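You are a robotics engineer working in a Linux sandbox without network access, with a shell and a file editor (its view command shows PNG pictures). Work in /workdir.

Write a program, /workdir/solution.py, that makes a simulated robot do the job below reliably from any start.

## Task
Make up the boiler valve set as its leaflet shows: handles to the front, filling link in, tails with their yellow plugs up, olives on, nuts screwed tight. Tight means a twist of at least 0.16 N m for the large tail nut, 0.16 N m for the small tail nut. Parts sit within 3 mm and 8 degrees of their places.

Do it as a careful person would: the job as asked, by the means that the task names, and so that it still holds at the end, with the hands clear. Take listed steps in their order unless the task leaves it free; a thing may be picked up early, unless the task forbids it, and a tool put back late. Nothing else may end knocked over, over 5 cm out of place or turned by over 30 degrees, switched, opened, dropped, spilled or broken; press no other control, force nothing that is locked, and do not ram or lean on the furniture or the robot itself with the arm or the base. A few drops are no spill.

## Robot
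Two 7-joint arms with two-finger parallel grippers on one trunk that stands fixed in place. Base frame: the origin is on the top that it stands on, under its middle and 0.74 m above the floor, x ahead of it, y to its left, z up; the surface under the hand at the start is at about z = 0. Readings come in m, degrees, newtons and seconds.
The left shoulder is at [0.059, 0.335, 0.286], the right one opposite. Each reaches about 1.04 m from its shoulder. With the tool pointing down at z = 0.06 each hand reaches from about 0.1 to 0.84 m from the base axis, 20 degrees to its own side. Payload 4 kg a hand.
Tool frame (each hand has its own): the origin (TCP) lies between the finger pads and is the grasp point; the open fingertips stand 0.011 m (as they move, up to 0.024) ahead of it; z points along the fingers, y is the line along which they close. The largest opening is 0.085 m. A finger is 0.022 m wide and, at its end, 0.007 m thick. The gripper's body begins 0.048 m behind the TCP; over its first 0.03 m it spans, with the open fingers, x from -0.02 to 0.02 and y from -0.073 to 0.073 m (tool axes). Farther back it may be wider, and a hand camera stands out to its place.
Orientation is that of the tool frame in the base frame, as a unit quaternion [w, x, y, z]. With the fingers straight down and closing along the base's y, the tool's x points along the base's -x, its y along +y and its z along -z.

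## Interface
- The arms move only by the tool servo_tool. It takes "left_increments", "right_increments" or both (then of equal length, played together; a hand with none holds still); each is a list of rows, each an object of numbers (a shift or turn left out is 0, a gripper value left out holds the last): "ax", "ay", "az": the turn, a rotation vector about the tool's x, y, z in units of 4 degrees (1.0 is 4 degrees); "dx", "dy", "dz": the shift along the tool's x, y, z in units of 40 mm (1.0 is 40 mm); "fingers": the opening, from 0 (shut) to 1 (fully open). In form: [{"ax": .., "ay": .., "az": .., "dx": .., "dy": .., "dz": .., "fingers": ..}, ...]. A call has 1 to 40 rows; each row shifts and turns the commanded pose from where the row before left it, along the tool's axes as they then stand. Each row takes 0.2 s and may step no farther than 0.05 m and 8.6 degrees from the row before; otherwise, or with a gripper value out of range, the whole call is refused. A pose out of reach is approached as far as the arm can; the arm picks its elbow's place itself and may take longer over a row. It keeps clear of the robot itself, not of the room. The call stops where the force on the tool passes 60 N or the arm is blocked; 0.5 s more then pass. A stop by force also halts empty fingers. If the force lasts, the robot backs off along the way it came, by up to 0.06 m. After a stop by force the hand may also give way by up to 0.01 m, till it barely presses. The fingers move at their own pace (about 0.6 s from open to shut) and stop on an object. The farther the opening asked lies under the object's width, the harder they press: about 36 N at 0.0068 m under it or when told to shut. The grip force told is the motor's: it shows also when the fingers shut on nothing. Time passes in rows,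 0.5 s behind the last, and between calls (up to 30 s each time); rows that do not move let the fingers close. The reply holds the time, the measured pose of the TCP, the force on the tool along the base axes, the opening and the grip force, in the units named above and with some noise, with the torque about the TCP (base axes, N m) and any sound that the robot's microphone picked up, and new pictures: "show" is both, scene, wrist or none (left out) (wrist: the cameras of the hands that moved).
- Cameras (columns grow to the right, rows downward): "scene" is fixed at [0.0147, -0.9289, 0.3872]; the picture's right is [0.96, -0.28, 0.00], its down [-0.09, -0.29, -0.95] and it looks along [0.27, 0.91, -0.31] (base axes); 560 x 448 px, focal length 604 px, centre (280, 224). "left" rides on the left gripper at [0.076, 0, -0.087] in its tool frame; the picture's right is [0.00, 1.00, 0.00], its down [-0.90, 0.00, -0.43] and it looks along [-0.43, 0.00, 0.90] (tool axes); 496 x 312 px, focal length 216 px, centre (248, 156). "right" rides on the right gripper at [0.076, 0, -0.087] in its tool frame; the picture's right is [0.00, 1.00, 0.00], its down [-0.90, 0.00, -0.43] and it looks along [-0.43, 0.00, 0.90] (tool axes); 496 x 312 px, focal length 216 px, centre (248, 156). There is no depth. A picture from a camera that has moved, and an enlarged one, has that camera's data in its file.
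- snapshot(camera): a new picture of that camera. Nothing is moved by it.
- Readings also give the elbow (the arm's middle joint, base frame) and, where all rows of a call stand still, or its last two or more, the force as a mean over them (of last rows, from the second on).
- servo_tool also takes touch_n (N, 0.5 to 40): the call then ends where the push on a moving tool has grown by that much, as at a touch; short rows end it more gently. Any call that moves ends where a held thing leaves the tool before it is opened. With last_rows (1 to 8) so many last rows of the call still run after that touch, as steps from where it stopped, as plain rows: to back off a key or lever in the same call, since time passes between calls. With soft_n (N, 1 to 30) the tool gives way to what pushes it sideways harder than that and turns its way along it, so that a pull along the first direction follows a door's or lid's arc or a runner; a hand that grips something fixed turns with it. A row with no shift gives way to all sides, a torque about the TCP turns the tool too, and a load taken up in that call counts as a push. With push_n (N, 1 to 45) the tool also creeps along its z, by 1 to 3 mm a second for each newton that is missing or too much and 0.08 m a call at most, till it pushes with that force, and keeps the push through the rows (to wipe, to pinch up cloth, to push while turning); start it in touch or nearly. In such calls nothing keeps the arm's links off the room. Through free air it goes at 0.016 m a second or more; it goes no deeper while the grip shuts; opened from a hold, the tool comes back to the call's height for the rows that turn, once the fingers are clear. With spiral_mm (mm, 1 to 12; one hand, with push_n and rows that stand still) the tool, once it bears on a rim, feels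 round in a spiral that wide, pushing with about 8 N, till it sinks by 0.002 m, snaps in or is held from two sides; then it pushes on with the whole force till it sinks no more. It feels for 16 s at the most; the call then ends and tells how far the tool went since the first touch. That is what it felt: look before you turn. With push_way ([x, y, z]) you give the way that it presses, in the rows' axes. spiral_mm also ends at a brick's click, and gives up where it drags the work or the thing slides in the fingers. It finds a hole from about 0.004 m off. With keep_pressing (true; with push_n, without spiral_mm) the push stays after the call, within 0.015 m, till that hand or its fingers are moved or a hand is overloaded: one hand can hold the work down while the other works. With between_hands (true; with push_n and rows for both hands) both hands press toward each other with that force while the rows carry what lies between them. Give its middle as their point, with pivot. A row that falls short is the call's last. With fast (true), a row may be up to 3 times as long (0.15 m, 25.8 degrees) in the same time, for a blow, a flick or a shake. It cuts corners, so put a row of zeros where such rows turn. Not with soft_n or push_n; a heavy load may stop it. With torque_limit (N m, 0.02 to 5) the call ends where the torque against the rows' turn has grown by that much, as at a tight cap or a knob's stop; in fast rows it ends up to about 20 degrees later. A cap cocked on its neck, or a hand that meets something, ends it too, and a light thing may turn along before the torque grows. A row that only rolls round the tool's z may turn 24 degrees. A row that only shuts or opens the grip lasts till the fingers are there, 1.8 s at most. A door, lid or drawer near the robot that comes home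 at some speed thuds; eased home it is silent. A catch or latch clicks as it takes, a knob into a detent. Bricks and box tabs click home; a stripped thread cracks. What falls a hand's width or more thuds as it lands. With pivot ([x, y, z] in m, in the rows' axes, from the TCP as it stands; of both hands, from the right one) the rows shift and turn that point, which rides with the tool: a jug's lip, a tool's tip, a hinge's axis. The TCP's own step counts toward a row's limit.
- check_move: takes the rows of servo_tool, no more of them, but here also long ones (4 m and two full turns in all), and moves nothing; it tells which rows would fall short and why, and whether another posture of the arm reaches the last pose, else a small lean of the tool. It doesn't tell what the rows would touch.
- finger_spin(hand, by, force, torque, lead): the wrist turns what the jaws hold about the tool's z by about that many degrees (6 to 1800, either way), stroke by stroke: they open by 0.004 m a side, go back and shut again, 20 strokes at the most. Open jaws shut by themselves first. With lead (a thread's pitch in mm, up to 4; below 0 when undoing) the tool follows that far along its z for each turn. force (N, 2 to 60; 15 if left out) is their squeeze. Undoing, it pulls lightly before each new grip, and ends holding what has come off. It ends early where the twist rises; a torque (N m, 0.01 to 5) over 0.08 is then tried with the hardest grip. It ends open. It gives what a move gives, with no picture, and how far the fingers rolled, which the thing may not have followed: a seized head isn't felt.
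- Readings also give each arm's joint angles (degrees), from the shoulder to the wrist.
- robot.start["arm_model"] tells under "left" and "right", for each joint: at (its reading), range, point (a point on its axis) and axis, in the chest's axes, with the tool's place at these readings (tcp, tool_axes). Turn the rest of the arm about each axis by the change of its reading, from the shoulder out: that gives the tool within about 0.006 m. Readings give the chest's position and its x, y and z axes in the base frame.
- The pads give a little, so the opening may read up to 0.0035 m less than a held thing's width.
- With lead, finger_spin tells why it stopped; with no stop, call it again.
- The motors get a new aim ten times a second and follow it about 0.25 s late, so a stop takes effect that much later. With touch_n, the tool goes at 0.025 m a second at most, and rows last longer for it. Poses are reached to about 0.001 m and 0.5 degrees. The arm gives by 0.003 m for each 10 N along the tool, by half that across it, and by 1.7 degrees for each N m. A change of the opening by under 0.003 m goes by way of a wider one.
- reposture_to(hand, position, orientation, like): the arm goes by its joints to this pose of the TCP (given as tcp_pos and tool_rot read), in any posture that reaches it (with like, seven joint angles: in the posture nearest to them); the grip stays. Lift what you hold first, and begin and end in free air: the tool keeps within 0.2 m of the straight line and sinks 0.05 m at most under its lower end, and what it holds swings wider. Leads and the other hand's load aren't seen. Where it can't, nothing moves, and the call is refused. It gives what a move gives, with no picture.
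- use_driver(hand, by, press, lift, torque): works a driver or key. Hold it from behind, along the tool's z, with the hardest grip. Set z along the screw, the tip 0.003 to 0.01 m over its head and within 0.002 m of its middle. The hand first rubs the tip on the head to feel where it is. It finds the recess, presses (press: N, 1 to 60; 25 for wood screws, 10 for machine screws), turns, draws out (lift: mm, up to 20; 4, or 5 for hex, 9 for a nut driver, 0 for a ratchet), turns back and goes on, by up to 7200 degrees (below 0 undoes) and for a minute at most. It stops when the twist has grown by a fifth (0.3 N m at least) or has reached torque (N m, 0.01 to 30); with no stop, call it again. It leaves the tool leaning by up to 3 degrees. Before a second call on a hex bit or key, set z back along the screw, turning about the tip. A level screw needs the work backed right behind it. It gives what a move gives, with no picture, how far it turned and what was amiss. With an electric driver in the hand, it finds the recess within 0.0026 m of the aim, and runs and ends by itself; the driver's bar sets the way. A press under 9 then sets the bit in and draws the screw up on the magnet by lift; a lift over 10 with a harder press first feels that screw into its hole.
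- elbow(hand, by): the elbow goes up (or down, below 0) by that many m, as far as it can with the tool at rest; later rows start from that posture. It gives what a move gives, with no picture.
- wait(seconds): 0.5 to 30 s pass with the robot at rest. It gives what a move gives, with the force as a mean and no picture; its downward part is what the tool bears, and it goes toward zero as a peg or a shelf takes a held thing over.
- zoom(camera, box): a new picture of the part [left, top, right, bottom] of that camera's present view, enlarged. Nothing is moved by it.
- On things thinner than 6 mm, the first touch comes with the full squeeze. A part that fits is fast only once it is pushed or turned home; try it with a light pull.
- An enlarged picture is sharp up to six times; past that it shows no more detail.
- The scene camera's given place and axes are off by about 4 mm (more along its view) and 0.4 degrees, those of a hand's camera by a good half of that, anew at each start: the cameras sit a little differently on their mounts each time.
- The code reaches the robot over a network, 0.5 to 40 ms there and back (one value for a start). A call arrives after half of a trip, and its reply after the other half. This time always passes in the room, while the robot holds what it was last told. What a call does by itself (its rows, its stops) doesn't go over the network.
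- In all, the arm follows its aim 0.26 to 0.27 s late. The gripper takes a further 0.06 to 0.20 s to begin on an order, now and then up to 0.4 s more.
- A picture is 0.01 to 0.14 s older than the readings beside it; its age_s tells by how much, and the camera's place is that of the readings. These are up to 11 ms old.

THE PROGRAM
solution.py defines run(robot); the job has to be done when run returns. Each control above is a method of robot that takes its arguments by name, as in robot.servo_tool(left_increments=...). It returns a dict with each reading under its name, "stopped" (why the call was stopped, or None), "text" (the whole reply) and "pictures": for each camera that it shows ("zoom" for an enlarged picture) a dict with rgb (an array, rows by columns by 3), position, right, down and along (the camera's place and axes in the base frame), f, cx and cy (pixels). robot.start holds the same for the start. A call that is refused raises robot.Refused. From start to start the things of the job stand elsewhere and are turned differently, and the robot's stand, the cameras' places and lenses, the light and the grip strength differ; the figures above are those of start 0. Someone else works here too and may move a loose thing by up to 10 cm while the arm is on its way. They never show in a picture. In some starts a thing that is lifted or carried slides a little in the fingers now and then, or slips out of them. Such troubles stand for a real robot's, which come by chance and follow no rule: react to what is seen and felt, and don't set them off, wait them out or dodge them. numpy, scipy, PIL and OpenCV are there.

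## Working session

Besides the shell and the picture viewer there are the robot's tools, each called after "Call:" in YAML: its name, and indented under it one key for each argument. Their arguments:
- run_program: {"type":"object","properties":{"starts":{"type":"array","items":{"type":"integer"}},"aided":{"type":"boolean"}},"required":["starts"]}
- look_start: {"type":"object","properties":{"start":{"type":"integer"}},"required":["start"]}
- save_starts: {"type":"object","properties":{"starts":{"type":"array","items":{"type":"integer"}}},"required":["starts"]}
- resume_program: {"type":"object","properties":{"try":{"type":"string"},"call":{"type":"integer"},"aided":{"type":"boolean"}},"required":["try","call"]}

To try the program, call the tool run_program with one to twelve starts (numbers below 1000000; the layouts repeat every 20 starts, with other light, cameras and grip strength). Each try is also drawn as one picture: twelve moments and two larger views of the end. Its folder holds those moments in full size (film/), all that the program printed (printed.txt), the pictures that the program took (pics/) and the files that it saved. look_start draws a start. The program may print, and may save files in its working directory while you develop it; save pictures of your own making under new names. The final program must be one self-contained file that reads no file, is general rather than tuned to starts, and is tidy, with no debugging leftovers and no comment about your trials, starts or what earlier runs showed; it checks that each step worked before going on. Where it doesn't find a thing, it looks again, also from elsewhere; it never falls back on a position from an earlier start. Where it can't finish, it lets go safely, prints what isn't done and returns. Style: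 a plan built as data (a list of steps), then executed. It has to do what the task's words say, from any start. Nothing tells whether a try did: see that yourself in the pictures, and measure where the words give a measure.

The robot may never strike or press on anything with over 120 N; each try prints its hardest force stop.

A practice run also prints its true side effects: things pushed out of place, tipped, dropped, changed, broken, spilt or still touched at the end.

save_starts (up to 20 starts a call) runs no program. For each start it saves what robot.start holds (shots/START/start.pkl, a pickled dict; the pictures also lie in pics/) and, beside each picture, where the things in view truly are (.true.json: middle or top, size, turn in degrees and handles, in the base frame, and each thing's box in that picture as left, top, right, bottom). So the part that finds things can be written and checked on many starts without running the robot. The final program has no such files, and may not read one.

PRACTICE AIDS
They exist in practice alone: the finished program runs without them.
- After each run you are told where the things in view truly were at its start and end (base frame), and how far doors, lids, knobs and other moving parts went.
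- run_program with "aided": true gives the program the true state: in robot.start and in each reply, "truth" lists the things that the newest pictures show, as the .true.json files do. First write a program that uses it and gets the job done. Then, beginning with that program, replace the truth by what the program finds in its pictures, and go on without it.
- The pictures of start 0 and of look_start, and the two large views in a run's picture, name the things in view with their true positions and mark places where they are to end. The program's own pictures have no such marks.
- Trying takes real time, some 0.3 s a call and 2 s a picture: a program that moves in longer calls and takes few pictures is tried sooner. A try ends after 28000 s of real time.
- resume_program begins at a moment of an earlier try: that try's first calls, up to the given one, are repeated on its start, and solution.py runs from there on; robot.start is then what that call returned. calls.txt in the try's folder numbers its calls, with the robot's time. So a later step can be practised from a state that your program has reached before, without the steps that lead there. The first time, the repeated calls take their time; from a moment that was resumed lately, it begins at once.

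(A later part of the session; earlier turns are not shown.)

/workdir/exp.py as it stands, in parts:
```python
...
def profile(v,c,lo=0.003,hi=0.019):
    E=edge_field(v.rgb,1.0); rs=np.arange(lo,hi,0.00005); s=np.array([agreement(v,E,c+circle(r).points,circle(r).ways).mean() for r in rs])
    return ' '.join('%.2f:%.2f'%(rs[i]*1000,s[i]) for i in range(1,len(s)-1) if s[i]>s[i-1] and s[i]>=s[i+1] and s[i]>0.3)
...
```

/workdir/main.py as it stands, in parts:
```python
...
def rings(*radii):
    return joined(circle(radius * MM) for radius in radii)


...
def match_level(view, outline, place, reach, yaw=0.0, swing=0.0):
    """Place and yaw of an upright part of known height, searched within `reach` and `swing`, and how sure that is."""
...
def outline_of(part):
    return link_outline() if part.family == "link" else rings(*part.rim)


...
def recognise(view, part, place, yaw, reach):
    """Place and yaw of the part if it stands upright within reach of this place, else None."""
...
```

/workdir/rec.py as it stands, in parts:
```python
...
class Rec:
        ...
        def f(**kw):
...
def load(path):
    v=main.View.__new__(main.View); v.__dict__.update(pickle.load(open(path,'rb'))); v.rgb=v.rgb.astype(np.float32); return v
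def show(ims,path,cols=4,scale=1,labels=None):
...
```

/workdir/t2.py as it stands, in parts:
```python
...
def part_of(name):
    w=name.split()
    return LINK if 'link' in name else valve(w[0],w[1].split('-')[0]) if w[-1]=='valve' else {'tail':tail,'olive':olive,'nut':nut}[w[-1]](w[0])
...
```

Call:
run_program:
  starts: [0,3,6,9,12,15,17,18]
  aided: true

```text
start 0: the program ran to its end; ended at 284 s after 224 calls; force stops 0; side effects: none; picture: runs/030_start0/film.png
truly, at the start (base frame, m): large red-handled valve middle [0.294, 0.33, 0.049], turned -92.0 degrees; large plugged copper tail middle [0.378, -0.426, 0.051], turned -86.0 degrees; large tail olive middle [0.223, -0.438, 0.028], turned -86.0 degrees; small red-handled valve middle [0.29, 0.215, 0.049], turned -92.0 degrees; small plugged copper tail middle [0.364, -0.241, 0.051], turned -86.0 degrees; small tail olive middle [0.209, -0.252, 0.029], turned -86.0 degrees; small blue-handled valve middle [0.394, 0.212, 0.049], turned -92.0 degrees; small plugged copper tail middle [0.369, -0.302, 0.051], turned -86.0 degrees; small tail olive middle [0.214, -0.314, 0.029], turned -86.0 degrees; large blue-handled valve middle [0.397, 0.327, 0.049], turned -92.0 degrees; large plugged copper tail middle [0.373, -0.364, 0.051], turned -86.0 degrees; large tail olive middle [0.219, -0.376, 0.028], turned -86.0 degrees; filling link middle [0.212, 0.273, 0.029], turned -92.0 degrees; large tail nut middle [0.298, -0.432, 0.026], turned -86.0 degrees; small tail nut middle [0.284, -0.247, 0.026], turned -86.0 degrees; small tail nut middle [0.298, -0.298, 0.026], turned 77.0 degrees
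truly, at the end (base frame, m): large red-handled valve middle [0.294, 0.33, 0.049], turned -92.0 degrees; large plugged copper tail middle [0.378, -0.426, 0.051], turned -86.0 degrees; large tail olive middle [0.204, -0.42, 0.021], turned -16.0 degrees; small red-handled valve middle [0.29, 0.215, 0.049], turned -92.0 degrees; small plugged copper tail middle [0.364, -0.241, 0.051], turned -86.0 degrees; small tail olive middle [0.21, -0.253, 0.029], turned -86.0 degrees; small blue-handled valve middle [0.394, 0.212, 0.049], turned -92.0 degrees; small plugged copper tail middle [0.368, -0.303, 0.051], turned -86.0 degrees; small tail olive middle [0.175, -0.322, 0.021], turned -61.0 degrees; large blue-handled valve middle [0.397, 0.327, 0.049], turned -92.0 degrees; large plugged copper tail middle [0.373, -0.365, 0.051], turned -86.0 degrees; large tail olive middle [0.121, -0.404, 0.004], turned 114.0 degrees; filling link middle [0.213, 0.273, 0.029], turned -92.0 degrees; large tail nut middle [0.299, -0.432, 0.026], turned -90.0 degrees; small tail nut middle [0.248, -0.271, 0.026], turned -105.0 degrees; small tail nut middle [0.299, -0.297, 0.026], turned 77.0 degrees
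fl:0/29
lo:180/21 so:0/29 so:180/21 lo:180/4 ln:0/26 sn:0/26 sn:0/26

start 3: the program ran to its end; ended at 311 s after 236 calls; force stops 0; side effects: none; picture: runs/030_start3/film.png
truly, at the start (base frame, m): large red-handled valve middle [0.334, 0.336, 0.049], turned -89.0 degrees; large plugged copper tail middle [0.454, -0.475, 0.051], turned -91.0 degrees; large tail olive middle [0.299, -0.473, 0.028], turned -91.0 degrees; small red-handled valve middle [0.336, 0.221, 0.049], turned -89.0 degrees; small plugged copper tail middle [0.457, -0.289, 0.051], turned -91.0 degrees; small tail olive middle [0.302, -0.287, 0.029], turned -91.0 degrees; small blue-handled valve middle [0.439, 0.223, 0.049], turned -89.0 degrees; small plugged copper tail middle [0.456, -0.351, 0.051], turned -91.0 degrees; small tail olive middle [0.301, -0.349, 0.029], turned -91.0 degrees; large blue-handled valve middle [0.436, 0.338, 0.049], turned -89.0 degrees; large plugged copper tail middle [0.455, -0.413, 0.051], turned -91.0 degrees; large tail olive middle [0.3, -0.411, 0.028], turned -91.0 degrees; filling link middle [0.255, 0.275, 0.029], turned -89.0 degrees; large tail nut middle [0.383, -0.474, 0.026], turned -95.0 degrees; small tail nut middle [0.377, -0.288, 0.026], turned -91.0 degrees; small tail nut middle [0.376, -0.35, 0.026], turned -91.0 degrees
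truly, at the end (base frame, m): large red-handled valve middle [0.334, 0.336, 0.049], turned -89.0 degrees; large plugged copper tail middle [0.455, -0.475, 0.051], turned -90.0 degrees; large tail olive middle [0.267, -0.464, 0.021], turned -118.0 degrees; small red-handled valve middle [0.336, 0.221, 0.049], turned -89.0 degrees; small plugged copper tail middle [0.456, -0.289, 0.051], turned -90.0 degrees; small tail olive middle [0.272, -0.359, 0.021], turned -50.0 degrees; small blue-handled valve middle [0.439, 0.223, 0.049], turned -89.0 degrees; small plugged copper tail middle [0.456, -0.351, 0.051], turned -90.0 degrees; small tail olive middle [0.289, -0.368, 0.021], turned -90.0 degrees; large blue-handled valve middle [0.436, 0.338, 0.049], turned -89.0 degrees; large plugged copper tail middle [0.456, -0.413, 0.051], turned -90.0 degrees; large tail olive middle [0.301, -0.413, 0.029], turned -86.0 degrees; filling link middle [0.255, 0.275, 0.029], turned -89.0 degrees; large tail nut middle [0.353, -0.444, 0.026], turned -103.0 degrees; small tail nut middle [0.352, -0.322, 0.026], turned -90.0 degrees; small tail nut middle [0.38, -0.356, 0.026], turned -97.0 degrees
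fl:0/29
lo:180/21 so:0/21 so:0/21 lo:0/29 ln:0/26 sn:0/26 sn:0/26

start 6: the program ran to its end; ended at 374 s after 290 calls; force stops 0; side effects: none; picture: runs/030_start6/film.png
truly, at the start (base frame, m): large red-handled valve middle [0.378, 0.284, 0.049], turned -89.0 degrees; large plugged copper tail middle [0.434, -0.527, 0.051], turned -90.0 degrees; large tail olive middle [0.279, -0.526, 0.028], turned -90.0 degrees; small red-handled valve middle [0.38, 0.169, 0.049], turned -89.0 degrees; small plugged copper tail middle [0.435, -0.341, 0.051], turned -90.0 degrees; small tail olive middle [0.28, -0.34, 0.029], turned -90.0 degrees; small blue-handled valve middle [0.483, 0.171, 0.049], turned -89.0 degrees; small plugged copper tail middle [0.435, -0.403, 0.051], turned -90.0 degrees; small tail olive middle [0.28, -0.402, 0.029], turned -90.0 degrees; large blue-handled valve middle [0.48, 0.286, 0.049], turned -89.0 degrees; large plugged copper tail middle [0.434, -0.465, 0.051], turned -90.0 degrees; large tail olive middle [0.279, -0.464, 0.028], turned -90.0 degrees; filling link middle [0.299, 0.222, 0.029], turned -89.0 degrees; large tail nut middle [0.354, -0.526, 0.026], turned -90.0 degrees; small tail nut middle [0.337, -0.342, 0.026], turned 93.0 degrees; small tail nut middle [0.355, -0.402, 0.026], turned -90.0 degrees
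truly, at the end (base frame, m): large red-handled valve middle [0.378, 0.284, 0.049], turned -89.0 degrees; large plugged copper tail middle [0.434, -0.527, 0.051], turned -90.0 degrees; large tail olive middle [0.254, -0.523, 0.03], turned -94.0 degrees; small red-handled valve middle [0.38, 0.169, 0.049], turned -89.0 degrees; small plugged copper tail middle [0.435, -0.341, 0.051], turned -90.0 degrees; small tail olive middle [0.246, -0.337, 0.021], turned -90.0 degrees; small blue-handled valve middle [0.483, 0.171, 0.049], turned -89.0 degrees; small plugged copper tail middle [0.435, -0.403, 0.051], turned -90.0 degrees; small tail olive middle [0.205, -0.413, 0.004], turned -104.0 degrees; large blue-handled valve middle [0.48, 0.286, 0.049], turned -89.0 degrees; large plugged copper tail middle [0.435, -0.465, 0.051], turned -90.0 degrees; large tail olive middle [0.178, -0.408, 0.004], turned 134.0 degrees; filling link middle [0.299, 0.217, 0.04], turned -91.0 degrees; large tail nut middle [0.364, -0.555, 0.026], turned 166.0 degrees; small tail nut middle [0.371, -0.358, 0.026], turned 33.0 degrees; small tail nut middle [0.299, -0.391, 0.028], turned -81.0 degrees
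fl:0/40
lo:90/30 so:0/21 so:180/4 lo:0/4 ln:180/26 sn:180/26 sn:168/28

start 9: the program ran to its end; ended at 285 s after 221 calls; force stops 0; side effects: none; picture: runs/030_start9/film.png
truly, at the start (base frame, m): large red-handled valve middle [0.334, 0.285, 0.049], turned -93.0 degrees; large plugged copper tail middle [0.369, -0.484, 0.051], turned -99.0 degrees; large tail olive middle [0.216, -0.46, 0.028], turned -99.0 degrees; small red-handled valve middle [0.327, 0.17, 0.049], turned -93.0 degrees; small plugged copper tail middle [0.398, -0.3, 0.051], turned -99.0 degrees; small tail olive middle [0.245, -0.276, 0.029], turned -99.0 degrees; small blue-handled valve middle [0.43, 0.164, 0.049], turned -93.0 degrees; small plugged copper tail middle [0.388, -0.362, 0.051], turned -99.0 degrees; small tail olive middle [0.235, -0.338, 0.029], turned -99.0 degrees; large blue-handled valve middle [0.436, 0.279, 0.049], turned -93.0 degrees; large plugged copper tail middle [0.379, -0.423, 0.051], turned -99.0 degrees; large tail olive middle [0.226, -0.399, 0.028], turned -99.0 degrees; filling link middle [0.251, 0.23, 0.029], turned -93.0 degrees; large tail nut middle [0.29, -0.472, 0.026], turned -99.0 degrees; small tail nut middle [0.319, -0.288, 0.026], turned -99.0 degrees; small tail nut middle [0.309, -0.349, 0.026], turned -99.0 degrees
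truly, at the end (base frame, m): large red-handled valve middle [0.334, 0.285, 0.049], turned -93.0 degrees; large plugged copper tail middle [0.37, -0.484, 0.051], turned -99.0 degrees; large tail olive middle [0.099, -0.435, 0.004], turned -135.0 degrees; small red-handled valve middle [0.327, 0.17, 0.049], turned -93.0 degrees; small plugged copper tail middle [0.399, -0.3, 0.051], turned -99.0 degrees; small tail olive middle [0.234, -0.298, 0.021], turned -27.0 degrees; small blue-handled valve middle [0.43, 0.164, 0.049], turned -93.0 degrees; small plugged copper tail middle [0.389, -0.361, 0.051], turned -99.0 degrees; small tail olive middle [0.099, -0.355, 0.004], turned -100.0 degrees; large blue-handled valve middle [0.436, 0.279, 0.049], turned -93.0 degrees; large plugged copper tail middle [0.38, -0.422, 0.051], turned -99.0 degrees; large tail olive middle [0.043, -0.39, 0.004], turned -99.0 degrees; filling link middle [0.238, 0.236, 0.04], turned -90.0 degrees; large tail nut middle [0.323, -0.474, 0.026], turned -102.0 degrees; small tail nut middle [0.3, -0.306, 0.026], turned -98.0 degrees; small tail nut middle [0.277, -0.343, 0.026], turned -102.0 degrees
fl:0/40
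lo:180/4 so:180/21 so:0/4 lo:0/4 ln:0/26 sn:0/26 sn:0/26

start 12: the program crashed; ended at 69 s after 40 calls; force stops 0; side effects: none; picture: runs/030_start12/film.png
truly, at the start (base frame, m): large red-handled valve middle [0.384, 0.347, 0.049], turned -89.0 degrees; large plugged copper tail middle [0.395, -0.489, 0.051], turned -88.0 degrees; large tail olive middle [0.24, -0.495, 0.028], turned -88.0 degrees; small red-handled valve middle [0.386, 0.232, 0.049], turned -89.0 degrees; small plugged copper tail middle [0.388, -0.303, 0.051], turned -88.0 degrees; small tail olive middle [0.233, -0.309, 0.029], turned -88.0 degrees; small blue-handled valve middle [0.489, 0.234, 0.049], turned -89.0 degrees; small plugged copper tail middle [0.39, -0.365, 0.051], turned -88.0 degrees; small tail olive middle [0.235, -0.371, 0.029], turned -88.0 degrees; large blue-handled valve middle [0.486, 0.349, 0.049], turned -89.0 degrees; large plugged copper tail middle [0.392, -0.427, 0.051], turned -88.0 degrees; large tail olive middle [0.238, -0.433, 0.028], turned -88.0 degrees; filling link middle [0.305, 0.286, 0.029], turned -89.0 degrees; large tail nut middle [0.3, -0.509, 0.026], turned -1.0 degrees; small tail nut middle [0.289, -0.315, 0.026], turned -143.0 degrees; small tail nut middle [0.31, -0.368, 0.026], turned -88.0 degrees
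truly, at the end (base frame, m): large red-handled valve middle [0.384, 0.347, 0.049], turned -89.0 degrees; large plugged copper tail middle [0.395, -0.489, 0.051], turned -88.0 degrees; large tail olive middle [0.24, -0.495, 0.028], turned -88.0 degrees; small red-handled valve middle [0.386, 0.232, 0.049], turned -89.0 degrees; small plugged copper tail middle [0.388, -0.303, 0.051], turned -88.0 degrees; small tail olive middle [0.233, -0.309, 0.029], turned -88.0 degrees; small blue-handled valve middle [0.489, 0.234, 0.049], turned -89.0 degrees; small plugged copper tail middle [0.39, -0.365, 0.051], turned -88.0 degrees; small tail olive middle [0.235, -0.371, 0.029], turned -88.0 degrees; large blue-handled valve middle [0.486, 0.349, 0.049], turned -89.0 degrees; large plugged copper tail middle [0.392, -0.427, 0.051], turned -88.0 degrees; large tail olive middle [0.238, -0.433, 0.028], turned -88.0 degrees; filling link middle [0.305, 0.285, 0.029], turned -89.0 degrees; large tail nut middle [0.3, -0.509, 0.026], turned -1.0 degrees; small tail nut middle [0.289, -0.315, 0.026], turned -143.0 degrees; small tail nut middle [0.31, -0.368, 0.026], turned -88.0 degrees
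Traceback (most recent call last):
  File "/workdir/drop.py", line 27, in run
    job.inspect(arm,mid,0.125); robot.P('WIDE',robot.n,mid.tolist())
    ~~~~~~~~~~~^^^^^^^^^^^^^^^
  File "/workdir/main.py", line 971, in inspect
    arm.cross(place, down(0, 15 if point[0] > place[0] else 0), FULL_OPENING)
    ~~~~~~~~~^^^^^^^^^^^^^^^^^^^^^^^^^^^^^^^^^^^^^^^^^^^^^^^^^^^^^^^^^^^^^^^^
  File "/workdir/main.py", line 380, in cross
    return self.travel(place, axes, min(CROSSING, max(self.aim[0][2], place[2])), width)
           ~~~~~~~~~~~^^^^^^^^^^^^^^^^^^^^^^^^^^^^^^^^^^^^^^^^^^^^^^^^^^^^^^^^^^^^^^^^^^
  File "/workdir/main.py", line 369, in travel
    return self.play(poses[1:], width)
           ~~~~~~~~~^^^^^^^^^^^^^^^^^^
  File "/workdir/main.py", line 333, in play
    raise Trouble(f"the {self.side} arm did not get through: {reply['stopped'] or 'out of reach'}")
main.Trouble: the right arm did not get through: out of reach

start 15: the program ran to its end; ended at 301 s after 226 calls; force stops 0; side effects: vs back olive on the floor; picture: runs/030_start15/film.png
truly, at the start (base frame, m): large red-handled valve middle [0.336, 0.315, 0.049], turned -87.0 degrees; large plugged copper tail middle [0.381, -0.482, 0.051], turned -99.0 degrees; large tail olive middle [0.228, -0.457, 0.028], turned -99.0 degrees; small red-handled valve middle [0.342, 0.2, 0.049], turned -87.0 degrees; small plugged copper tail middle [0.41, -0.298, 0.051], turned -99.0 degrees; small tail olive middle [0.257, -0.274, 0.029], turned -99.0 degrees; small blue-handled valve middle [0.446, 0.206, 0.049], turned -87.0 degrees; small plugged copper tail middle [0.4, -0.36, 0.051], turned -99.0 degrees; small tail olive middle [0.247, -0.335, 0.029], turned -99.0 degrees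; large blue-handled valve middle [0.438, 0.321, 0.049], turned -87.0 degrees; large plugged copper tail middle [0.39, -0.421, 0.051], turned -99.0 degrees; large tail olive middle [0.237, -0.396, 0.028], turned -99.0 degrees; filling link middle [0.26, 0.251, 0.029], turned -87.0 degrees; large tail nut middle [0.302, -0.469, 0.026], turned -99.0 degrees; small tail nut middle [0.314, -0.297, 0.026], turned 149.0 degrees; small tail nut middle [0.321, -0.347, 0.026], turned -99.0 degrees
truly, at the end (base frame, m): large red-handled valve middle [0.336, 0.315, 0.049], turned -87.0 degrees; large plugged copper tail middle [0.379, -0.48, 0.051], turned -99.0 degrees; large tail olive middle [0.263, -0.438, 0.021], turned -62.0 degrees; small red-handled valve middle [0.342, 0.2, 0.049], turned -87.0 degrees; small plugged copper tail middle [0.41, -0.297, 0.051], turned -100.0 degrees; small tail olive middle [0.23, -0.26, 0.021], turned -92.0 degrees; small blue-handled valve middle [0.446, 0.206, 0.049], turned -87.0 degrees; small plugged copper tail middle [0.399, -0.358, 0.051], turned -99.0 degrees; small tail olive middle [0.239, -0.356, 0.021], turned 54.0 degrees; large blue-handled valve middle [0.438, 0.321, 0.049], turned -87.0 degrees; large plugged copper tail middle [0.389, -0.419, 0.051], turned -99.0 degrees; filling link middle [0.259, 0.25, 0.029], turned -87.0 degrees; large tail nut middle [0.282, -0.465, 0.026], turned -96.0 degrees; small tail nut middle [0.321, -0.292, 0.026], turned 154.0 degrees; small tail nut middle [0.316, -0.345, 0.026], turned -105.0 degrees; large tail nut middle [0.313, -0.407, 0.026], turned -99.0 degrees
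fl:0/29
lo:180/21 so:0/21 so:180/21 lo:90/-727 ln:0/26 sn:0/26 sn:0/26

start 17: the program crashed; ended at 63 s after 34 calls; force stops 0; side effects: none; picture: runs/030_start17/film.png
truly, at the start (base frame, m): large red-handled valve middle [0.285, 0.379, 0.049], turned -83.0 degrees; large plugged copper tail middle [0.332, -0.437, 0.051], turned -98.0 degrees; large tail olive middle [0.179, -0.416, 0.028], turned -98.0 degrees; small red-handled valve middle [0.299, 0.265, 0.049], turned -83.0 degrees; small plugged copper tail middle [0.358, -0.253, 0.051], turned -98.0 degrees; small blue-handled valve middle [0.402, 0.278, 0.049], turned -83.0 degrees; small plugged copper tail middle [0.349, -0.315, 0.051], turned -98.0 degrees; small tail olive middle [0.196, -0.293, 0.029], turned -98.0 degrees; large blue-handled valve middle [0.387, 0.392, 0.049], turned -83.0 degrees; large plugged copper tail middle [0.341, -0.376, 0.051], turned -98.0 degrees; large tail olive middle [0.187, -0.355, 0.028], turned -98.0 degrees; filling link middle [0.213, 0.309, 0.029], turned -83.0 degrees; large tail nut middle [0.253, -0.426, 0.026], turned -98.0 degrees; small tail nut middle [0.279, -0.242, 0.026], turned -98.0 degrees; small tail nut middle [0.27, -0.304, 0.026], turned -98.0 degrees; large tail nut middle [0.262, -0.365, 0.026], turned -98.0 degrees
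truly, at the end (base frame, m): large red-handled valve middle [0.285, 0.379, 0.049], turned -83.0 degrees; large plugged copper tail middle [0.332, -0.437, 0.051], turned -98.0 degrees; small red-handled valve middle [0.299, 0.265, 0.049], turned -83.0 degrees; small blue-handled valve middle [0.402, 0.278, 0.049], turned -83.0 degrees; large blue-handled valve middle [0.387, 0.392, 0.049], turned -83.0 degrees; large plugged copper tail middle [0.341, -0.376, 0.051], turned -98.0 degrees; filling link middle [0.187, 0.299, 0.04], turned -88.0 degrees; valve board middle [0.307, 0.321, 0.009], turned -83.0 degrees; valve jig middle [0.285, -0.02, 0.028], turned -90.0 degrees; yellow sock tray middle [0.475, 0.845, 0.015], turned -90.0 degrees; black van tray middle [0.215, 0.805, 0.015], turned -90.0 degrees
Traceback (most recent call last):
  File "/workdir/drop.py", line 27, in run
    job.inspect(arm,mid,0.125); robot.P('WIDE',robot.n,mid.tolist())
    ~~~~~~~~~~~^^^^^^^^^^^^^^^
  File "/workdir/main.py", line 971, in inspect
    arm.cross(place, down(0, 15 if point[0] > place[0] else 0), FULL_OPENING)
    ~~~~~~~~~^^^^^^^^^^^^^^^^^^^^^^^^^^^^^^^^^^^^^^^^^^^^^^^^^^^^^^^^^^^^^^^^
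  File "/workdir/main.py", line 380, in cross
    return self.travel(place, axes, min(CROSSING, max(self.aim[0][2], place[2])), width)
           ~~~~~~~~~~~^^^^^^^^^^^^^^^^^^^^^^^^^^^^^^^^^^^^^^^^^^^^^^^^^^^^^^^^^^^^^^^^^^
  File "/workdir/main.py", line 369, in travel
    return self.play(poses[1:], width)
           ~~~~~~~~~^^^^^^^^^^^^^^^^^^
  File "/workdir/main.py", line 333, in play
    raise Trouble(f"the {self.side} arm did not get through: {reply['stopped'] or 'out of reach'}")
main.Trouble: the right arm did not get through: out of reach

start 18: the program ran to its end; ended at 328 s after 237 calls; force stops 0; side effects: none; picture: runs/030_start18/film.png
truly, at the start (base frame, m): large red-handled valve middle [0.345, 0.429, 0.049], turned -87.0 degrees; large plugged copper tail middle [0.425, -0.339, 0.051], turned -83.0 degrees; large tail olive middle [0.271, -0.358, 0.028], turned -83.0 degrees; small red-handled valve middle [0.352, 0.314, 0.049], turned -87.0 degrees; small plugged copper tail middle [0.403, -0.155, 0.051], turned -83.0 degrees; small tail olive middle [0.249, -0.173, 0.029], turned -83.0 degrees; small blue-handled valve middle [0.455, 0.32, 0.049], turned -87.0 degrees; small plugged copper tail middle [0.41, -0.216, 0.051], turned -83.0 degrees; small tail olive middle [0.257, -0.235, 0.029], turned -83.0 degrees; large blue-handled valve middle [0.448, 0.435, 0.049], turned -87.0 degrees; large plugged copper tail middle [0.418, -0.278, 0.051], turned -83.0 degrees; large tail olive middle [0.264, -0.296, 0.028], turned -83.0 degrees; filling link middle [0.269, 0.364, 0.029], turned -87.0 degrees; large tail nut middle [0.346, -0.349, 0.026], turned -83.0 degrees; small tail nut middle [0.324, -0.164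, 0.026], turned -83.0 degrees; small tail nut middle [0.331, -0.226, 0.026], turned -83.0 degrees
truly, at the end (base frame, m): large red-handled valve middle [0.345, 0.429, 0.049], turned -87.0 degrees; large plugged copper tail middle [0.425, -0.341, 0.051], turned -83.0 degrees; large tail olive middle [0.25, -0.329, 0.021], turned 163.0 degrees; small red-handled valve middle [0.352, 0.314, 0.049], turned -87.0 degrees; small plugged copper tail middle [0.404, -0.156, 0.051], turned -83.0 degrees; small tail olive middle [0.251, -0.174, 0.029], turned -83.0 degrees; small blue-handled valve middle [0.455, 0.32, 0.049], turned -87.0 degrees; small plugged copper tail middle [0.411, -0.217, 0.051], turned -83.0 degrees; small tail olive middle [0.258, -0.235, 0.029], turned -83.0 degrees; large blue-handled valve middle [0.448, 0.435, 0.049], turned -87.0 degrees; large plugged copper tail middle [0.418, -0.279, 0.051], turned -83.0 degrees; large tail olive middle [0.27, -0.296, 0.028], turned -100.0 degrees; filling link middle [0.269, 0.365, 0.029], turned -86.0 degrees; large tail nut middle [0.346, -0.353, 0.033], turned -125.0 degrees; small tail nut middle [0.326, -0.166, 0.026], turned -78.0 degrees; small tail nut middle [0.308, -0.231, 0.029], turned -15.0 degrees
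fl:0/29
lo:180/21 so:0/29 so:0/29 lo:45/28 ln:90/33 sn:0/26 sn:90/29
```

```bash
cd /workdir
cat > odd2.py <<'E'
from exp import *
import glob,ast
from t2 import part_of
def views_upto(d,n,k=3):
    fs=[f for f in sorted(glob.glob(d+'/v/*.pkl')) if int(f[-9:-5])<=n]; return [load(f) for f in fs[-k:]]
def cases(run='030'):
    for d in sorted(glob.glob(f'runs/{run}_start*')):
        wide=None
        for l in open(d+'/dbg.txt'):
            w=l.split(' ',2)
            if w[0]=='WIDE': wide=(views_upto(d,int(w[1])),np.array(ast.literal_eval(w[2])))
            if w[0]=='CLOSE': t=ast.literal_eval(w[2]); yield d[-7:],t,part_of(t['name']),wide,views_upto(d,int(w[1]))
if __name__=='__main__':
    ims=[];lab=[]
    for d,t,p,wide,close in cases():
        if (p.family=='nut' and t['tilt']>4) or (p.family=='olive' and 4<t['tilt']<170) or p.family=='link' and t['centre'][2]>0.035:
            for v in close[:2]: ims.append(v.rgb[:,60:436]); lab.append(f"{d} {p.name} {t['tilt']}")
    show(ims,'tmp/a.png',6,0.66,lab); print(len(ims))
E
python3 odd2.py
```

```text
18
```

View /workdir/tmp/a.png

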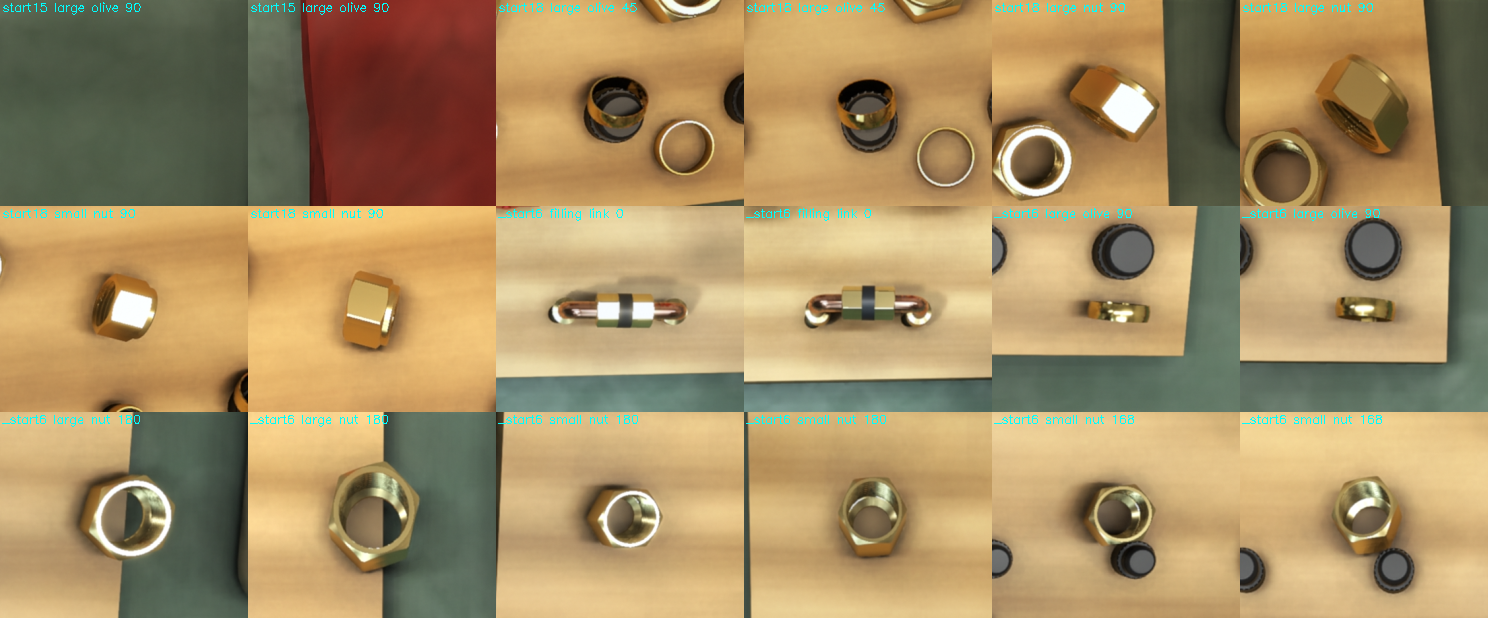

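```bash
cd /workdir; cat > t9.py <<'E'
from odd2 import *
ims=[]
for d,t,p,wide,close in cases():
    if p.family=='nut' and t['tilt'] in(180,):
        for v in close:
            c=np.r_[t['centre'][:2],0.0355]
            r0={'l':13.0,'s':10.2}[p.name[0]]
            c,_,s=match_level(v,rings(r0,p.width*500-0.3),c,0.003)
            print(p.name,round(s,2),profile(v,c,0.006,0.02),'| as upright:',recognise(v,p,c,0,0.008) is not None, round(match_level(v,outline_of(p),c,0.008)[2],2))
    if p.family=='nut' and t['tilt']==0:
        v=close[0]; c=np.r_[t['centre'][:2],0.0355]; print('up',p.name,round(match_level(v,outline_of(p),c,0.008)[2],2),round(match_level(v,rings({'l':13.0,'s':10.2}[p.name[0]],p.width*500-0.3),c,0.008)[2],2))
    if p.family=='nut' and t['tilt']==90:
        for v in close: ims.append(v.rgb[30:282,110:386])
show(ims,'tmp/a.png',3,1.7)
E
OMP_NUM_THREADS=1 python3 t9.py
```

```text
up small nut 0.83 0.58
large nut 0.73 13.35:0.77 15.70:0.78 | as upright: False 0.45
large nut 0.45 13.50:0.56 15.60:0.51 | as upright: False 0.32
large nut 0.77 13.30:0.82 15.60:0.76 | as upright: False 0.57
small nut 0.73 10.15:0.73 11.55:0.73 12.55:0.36 12.65:0.36 | as upright: False 0.4
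small nut 0.53 10.30:0.64 11.30:0.47 | as upright: False 0.34
small nut 0.8 10.00:0.82 11.55:0.80 | as upright: False 0.56
```

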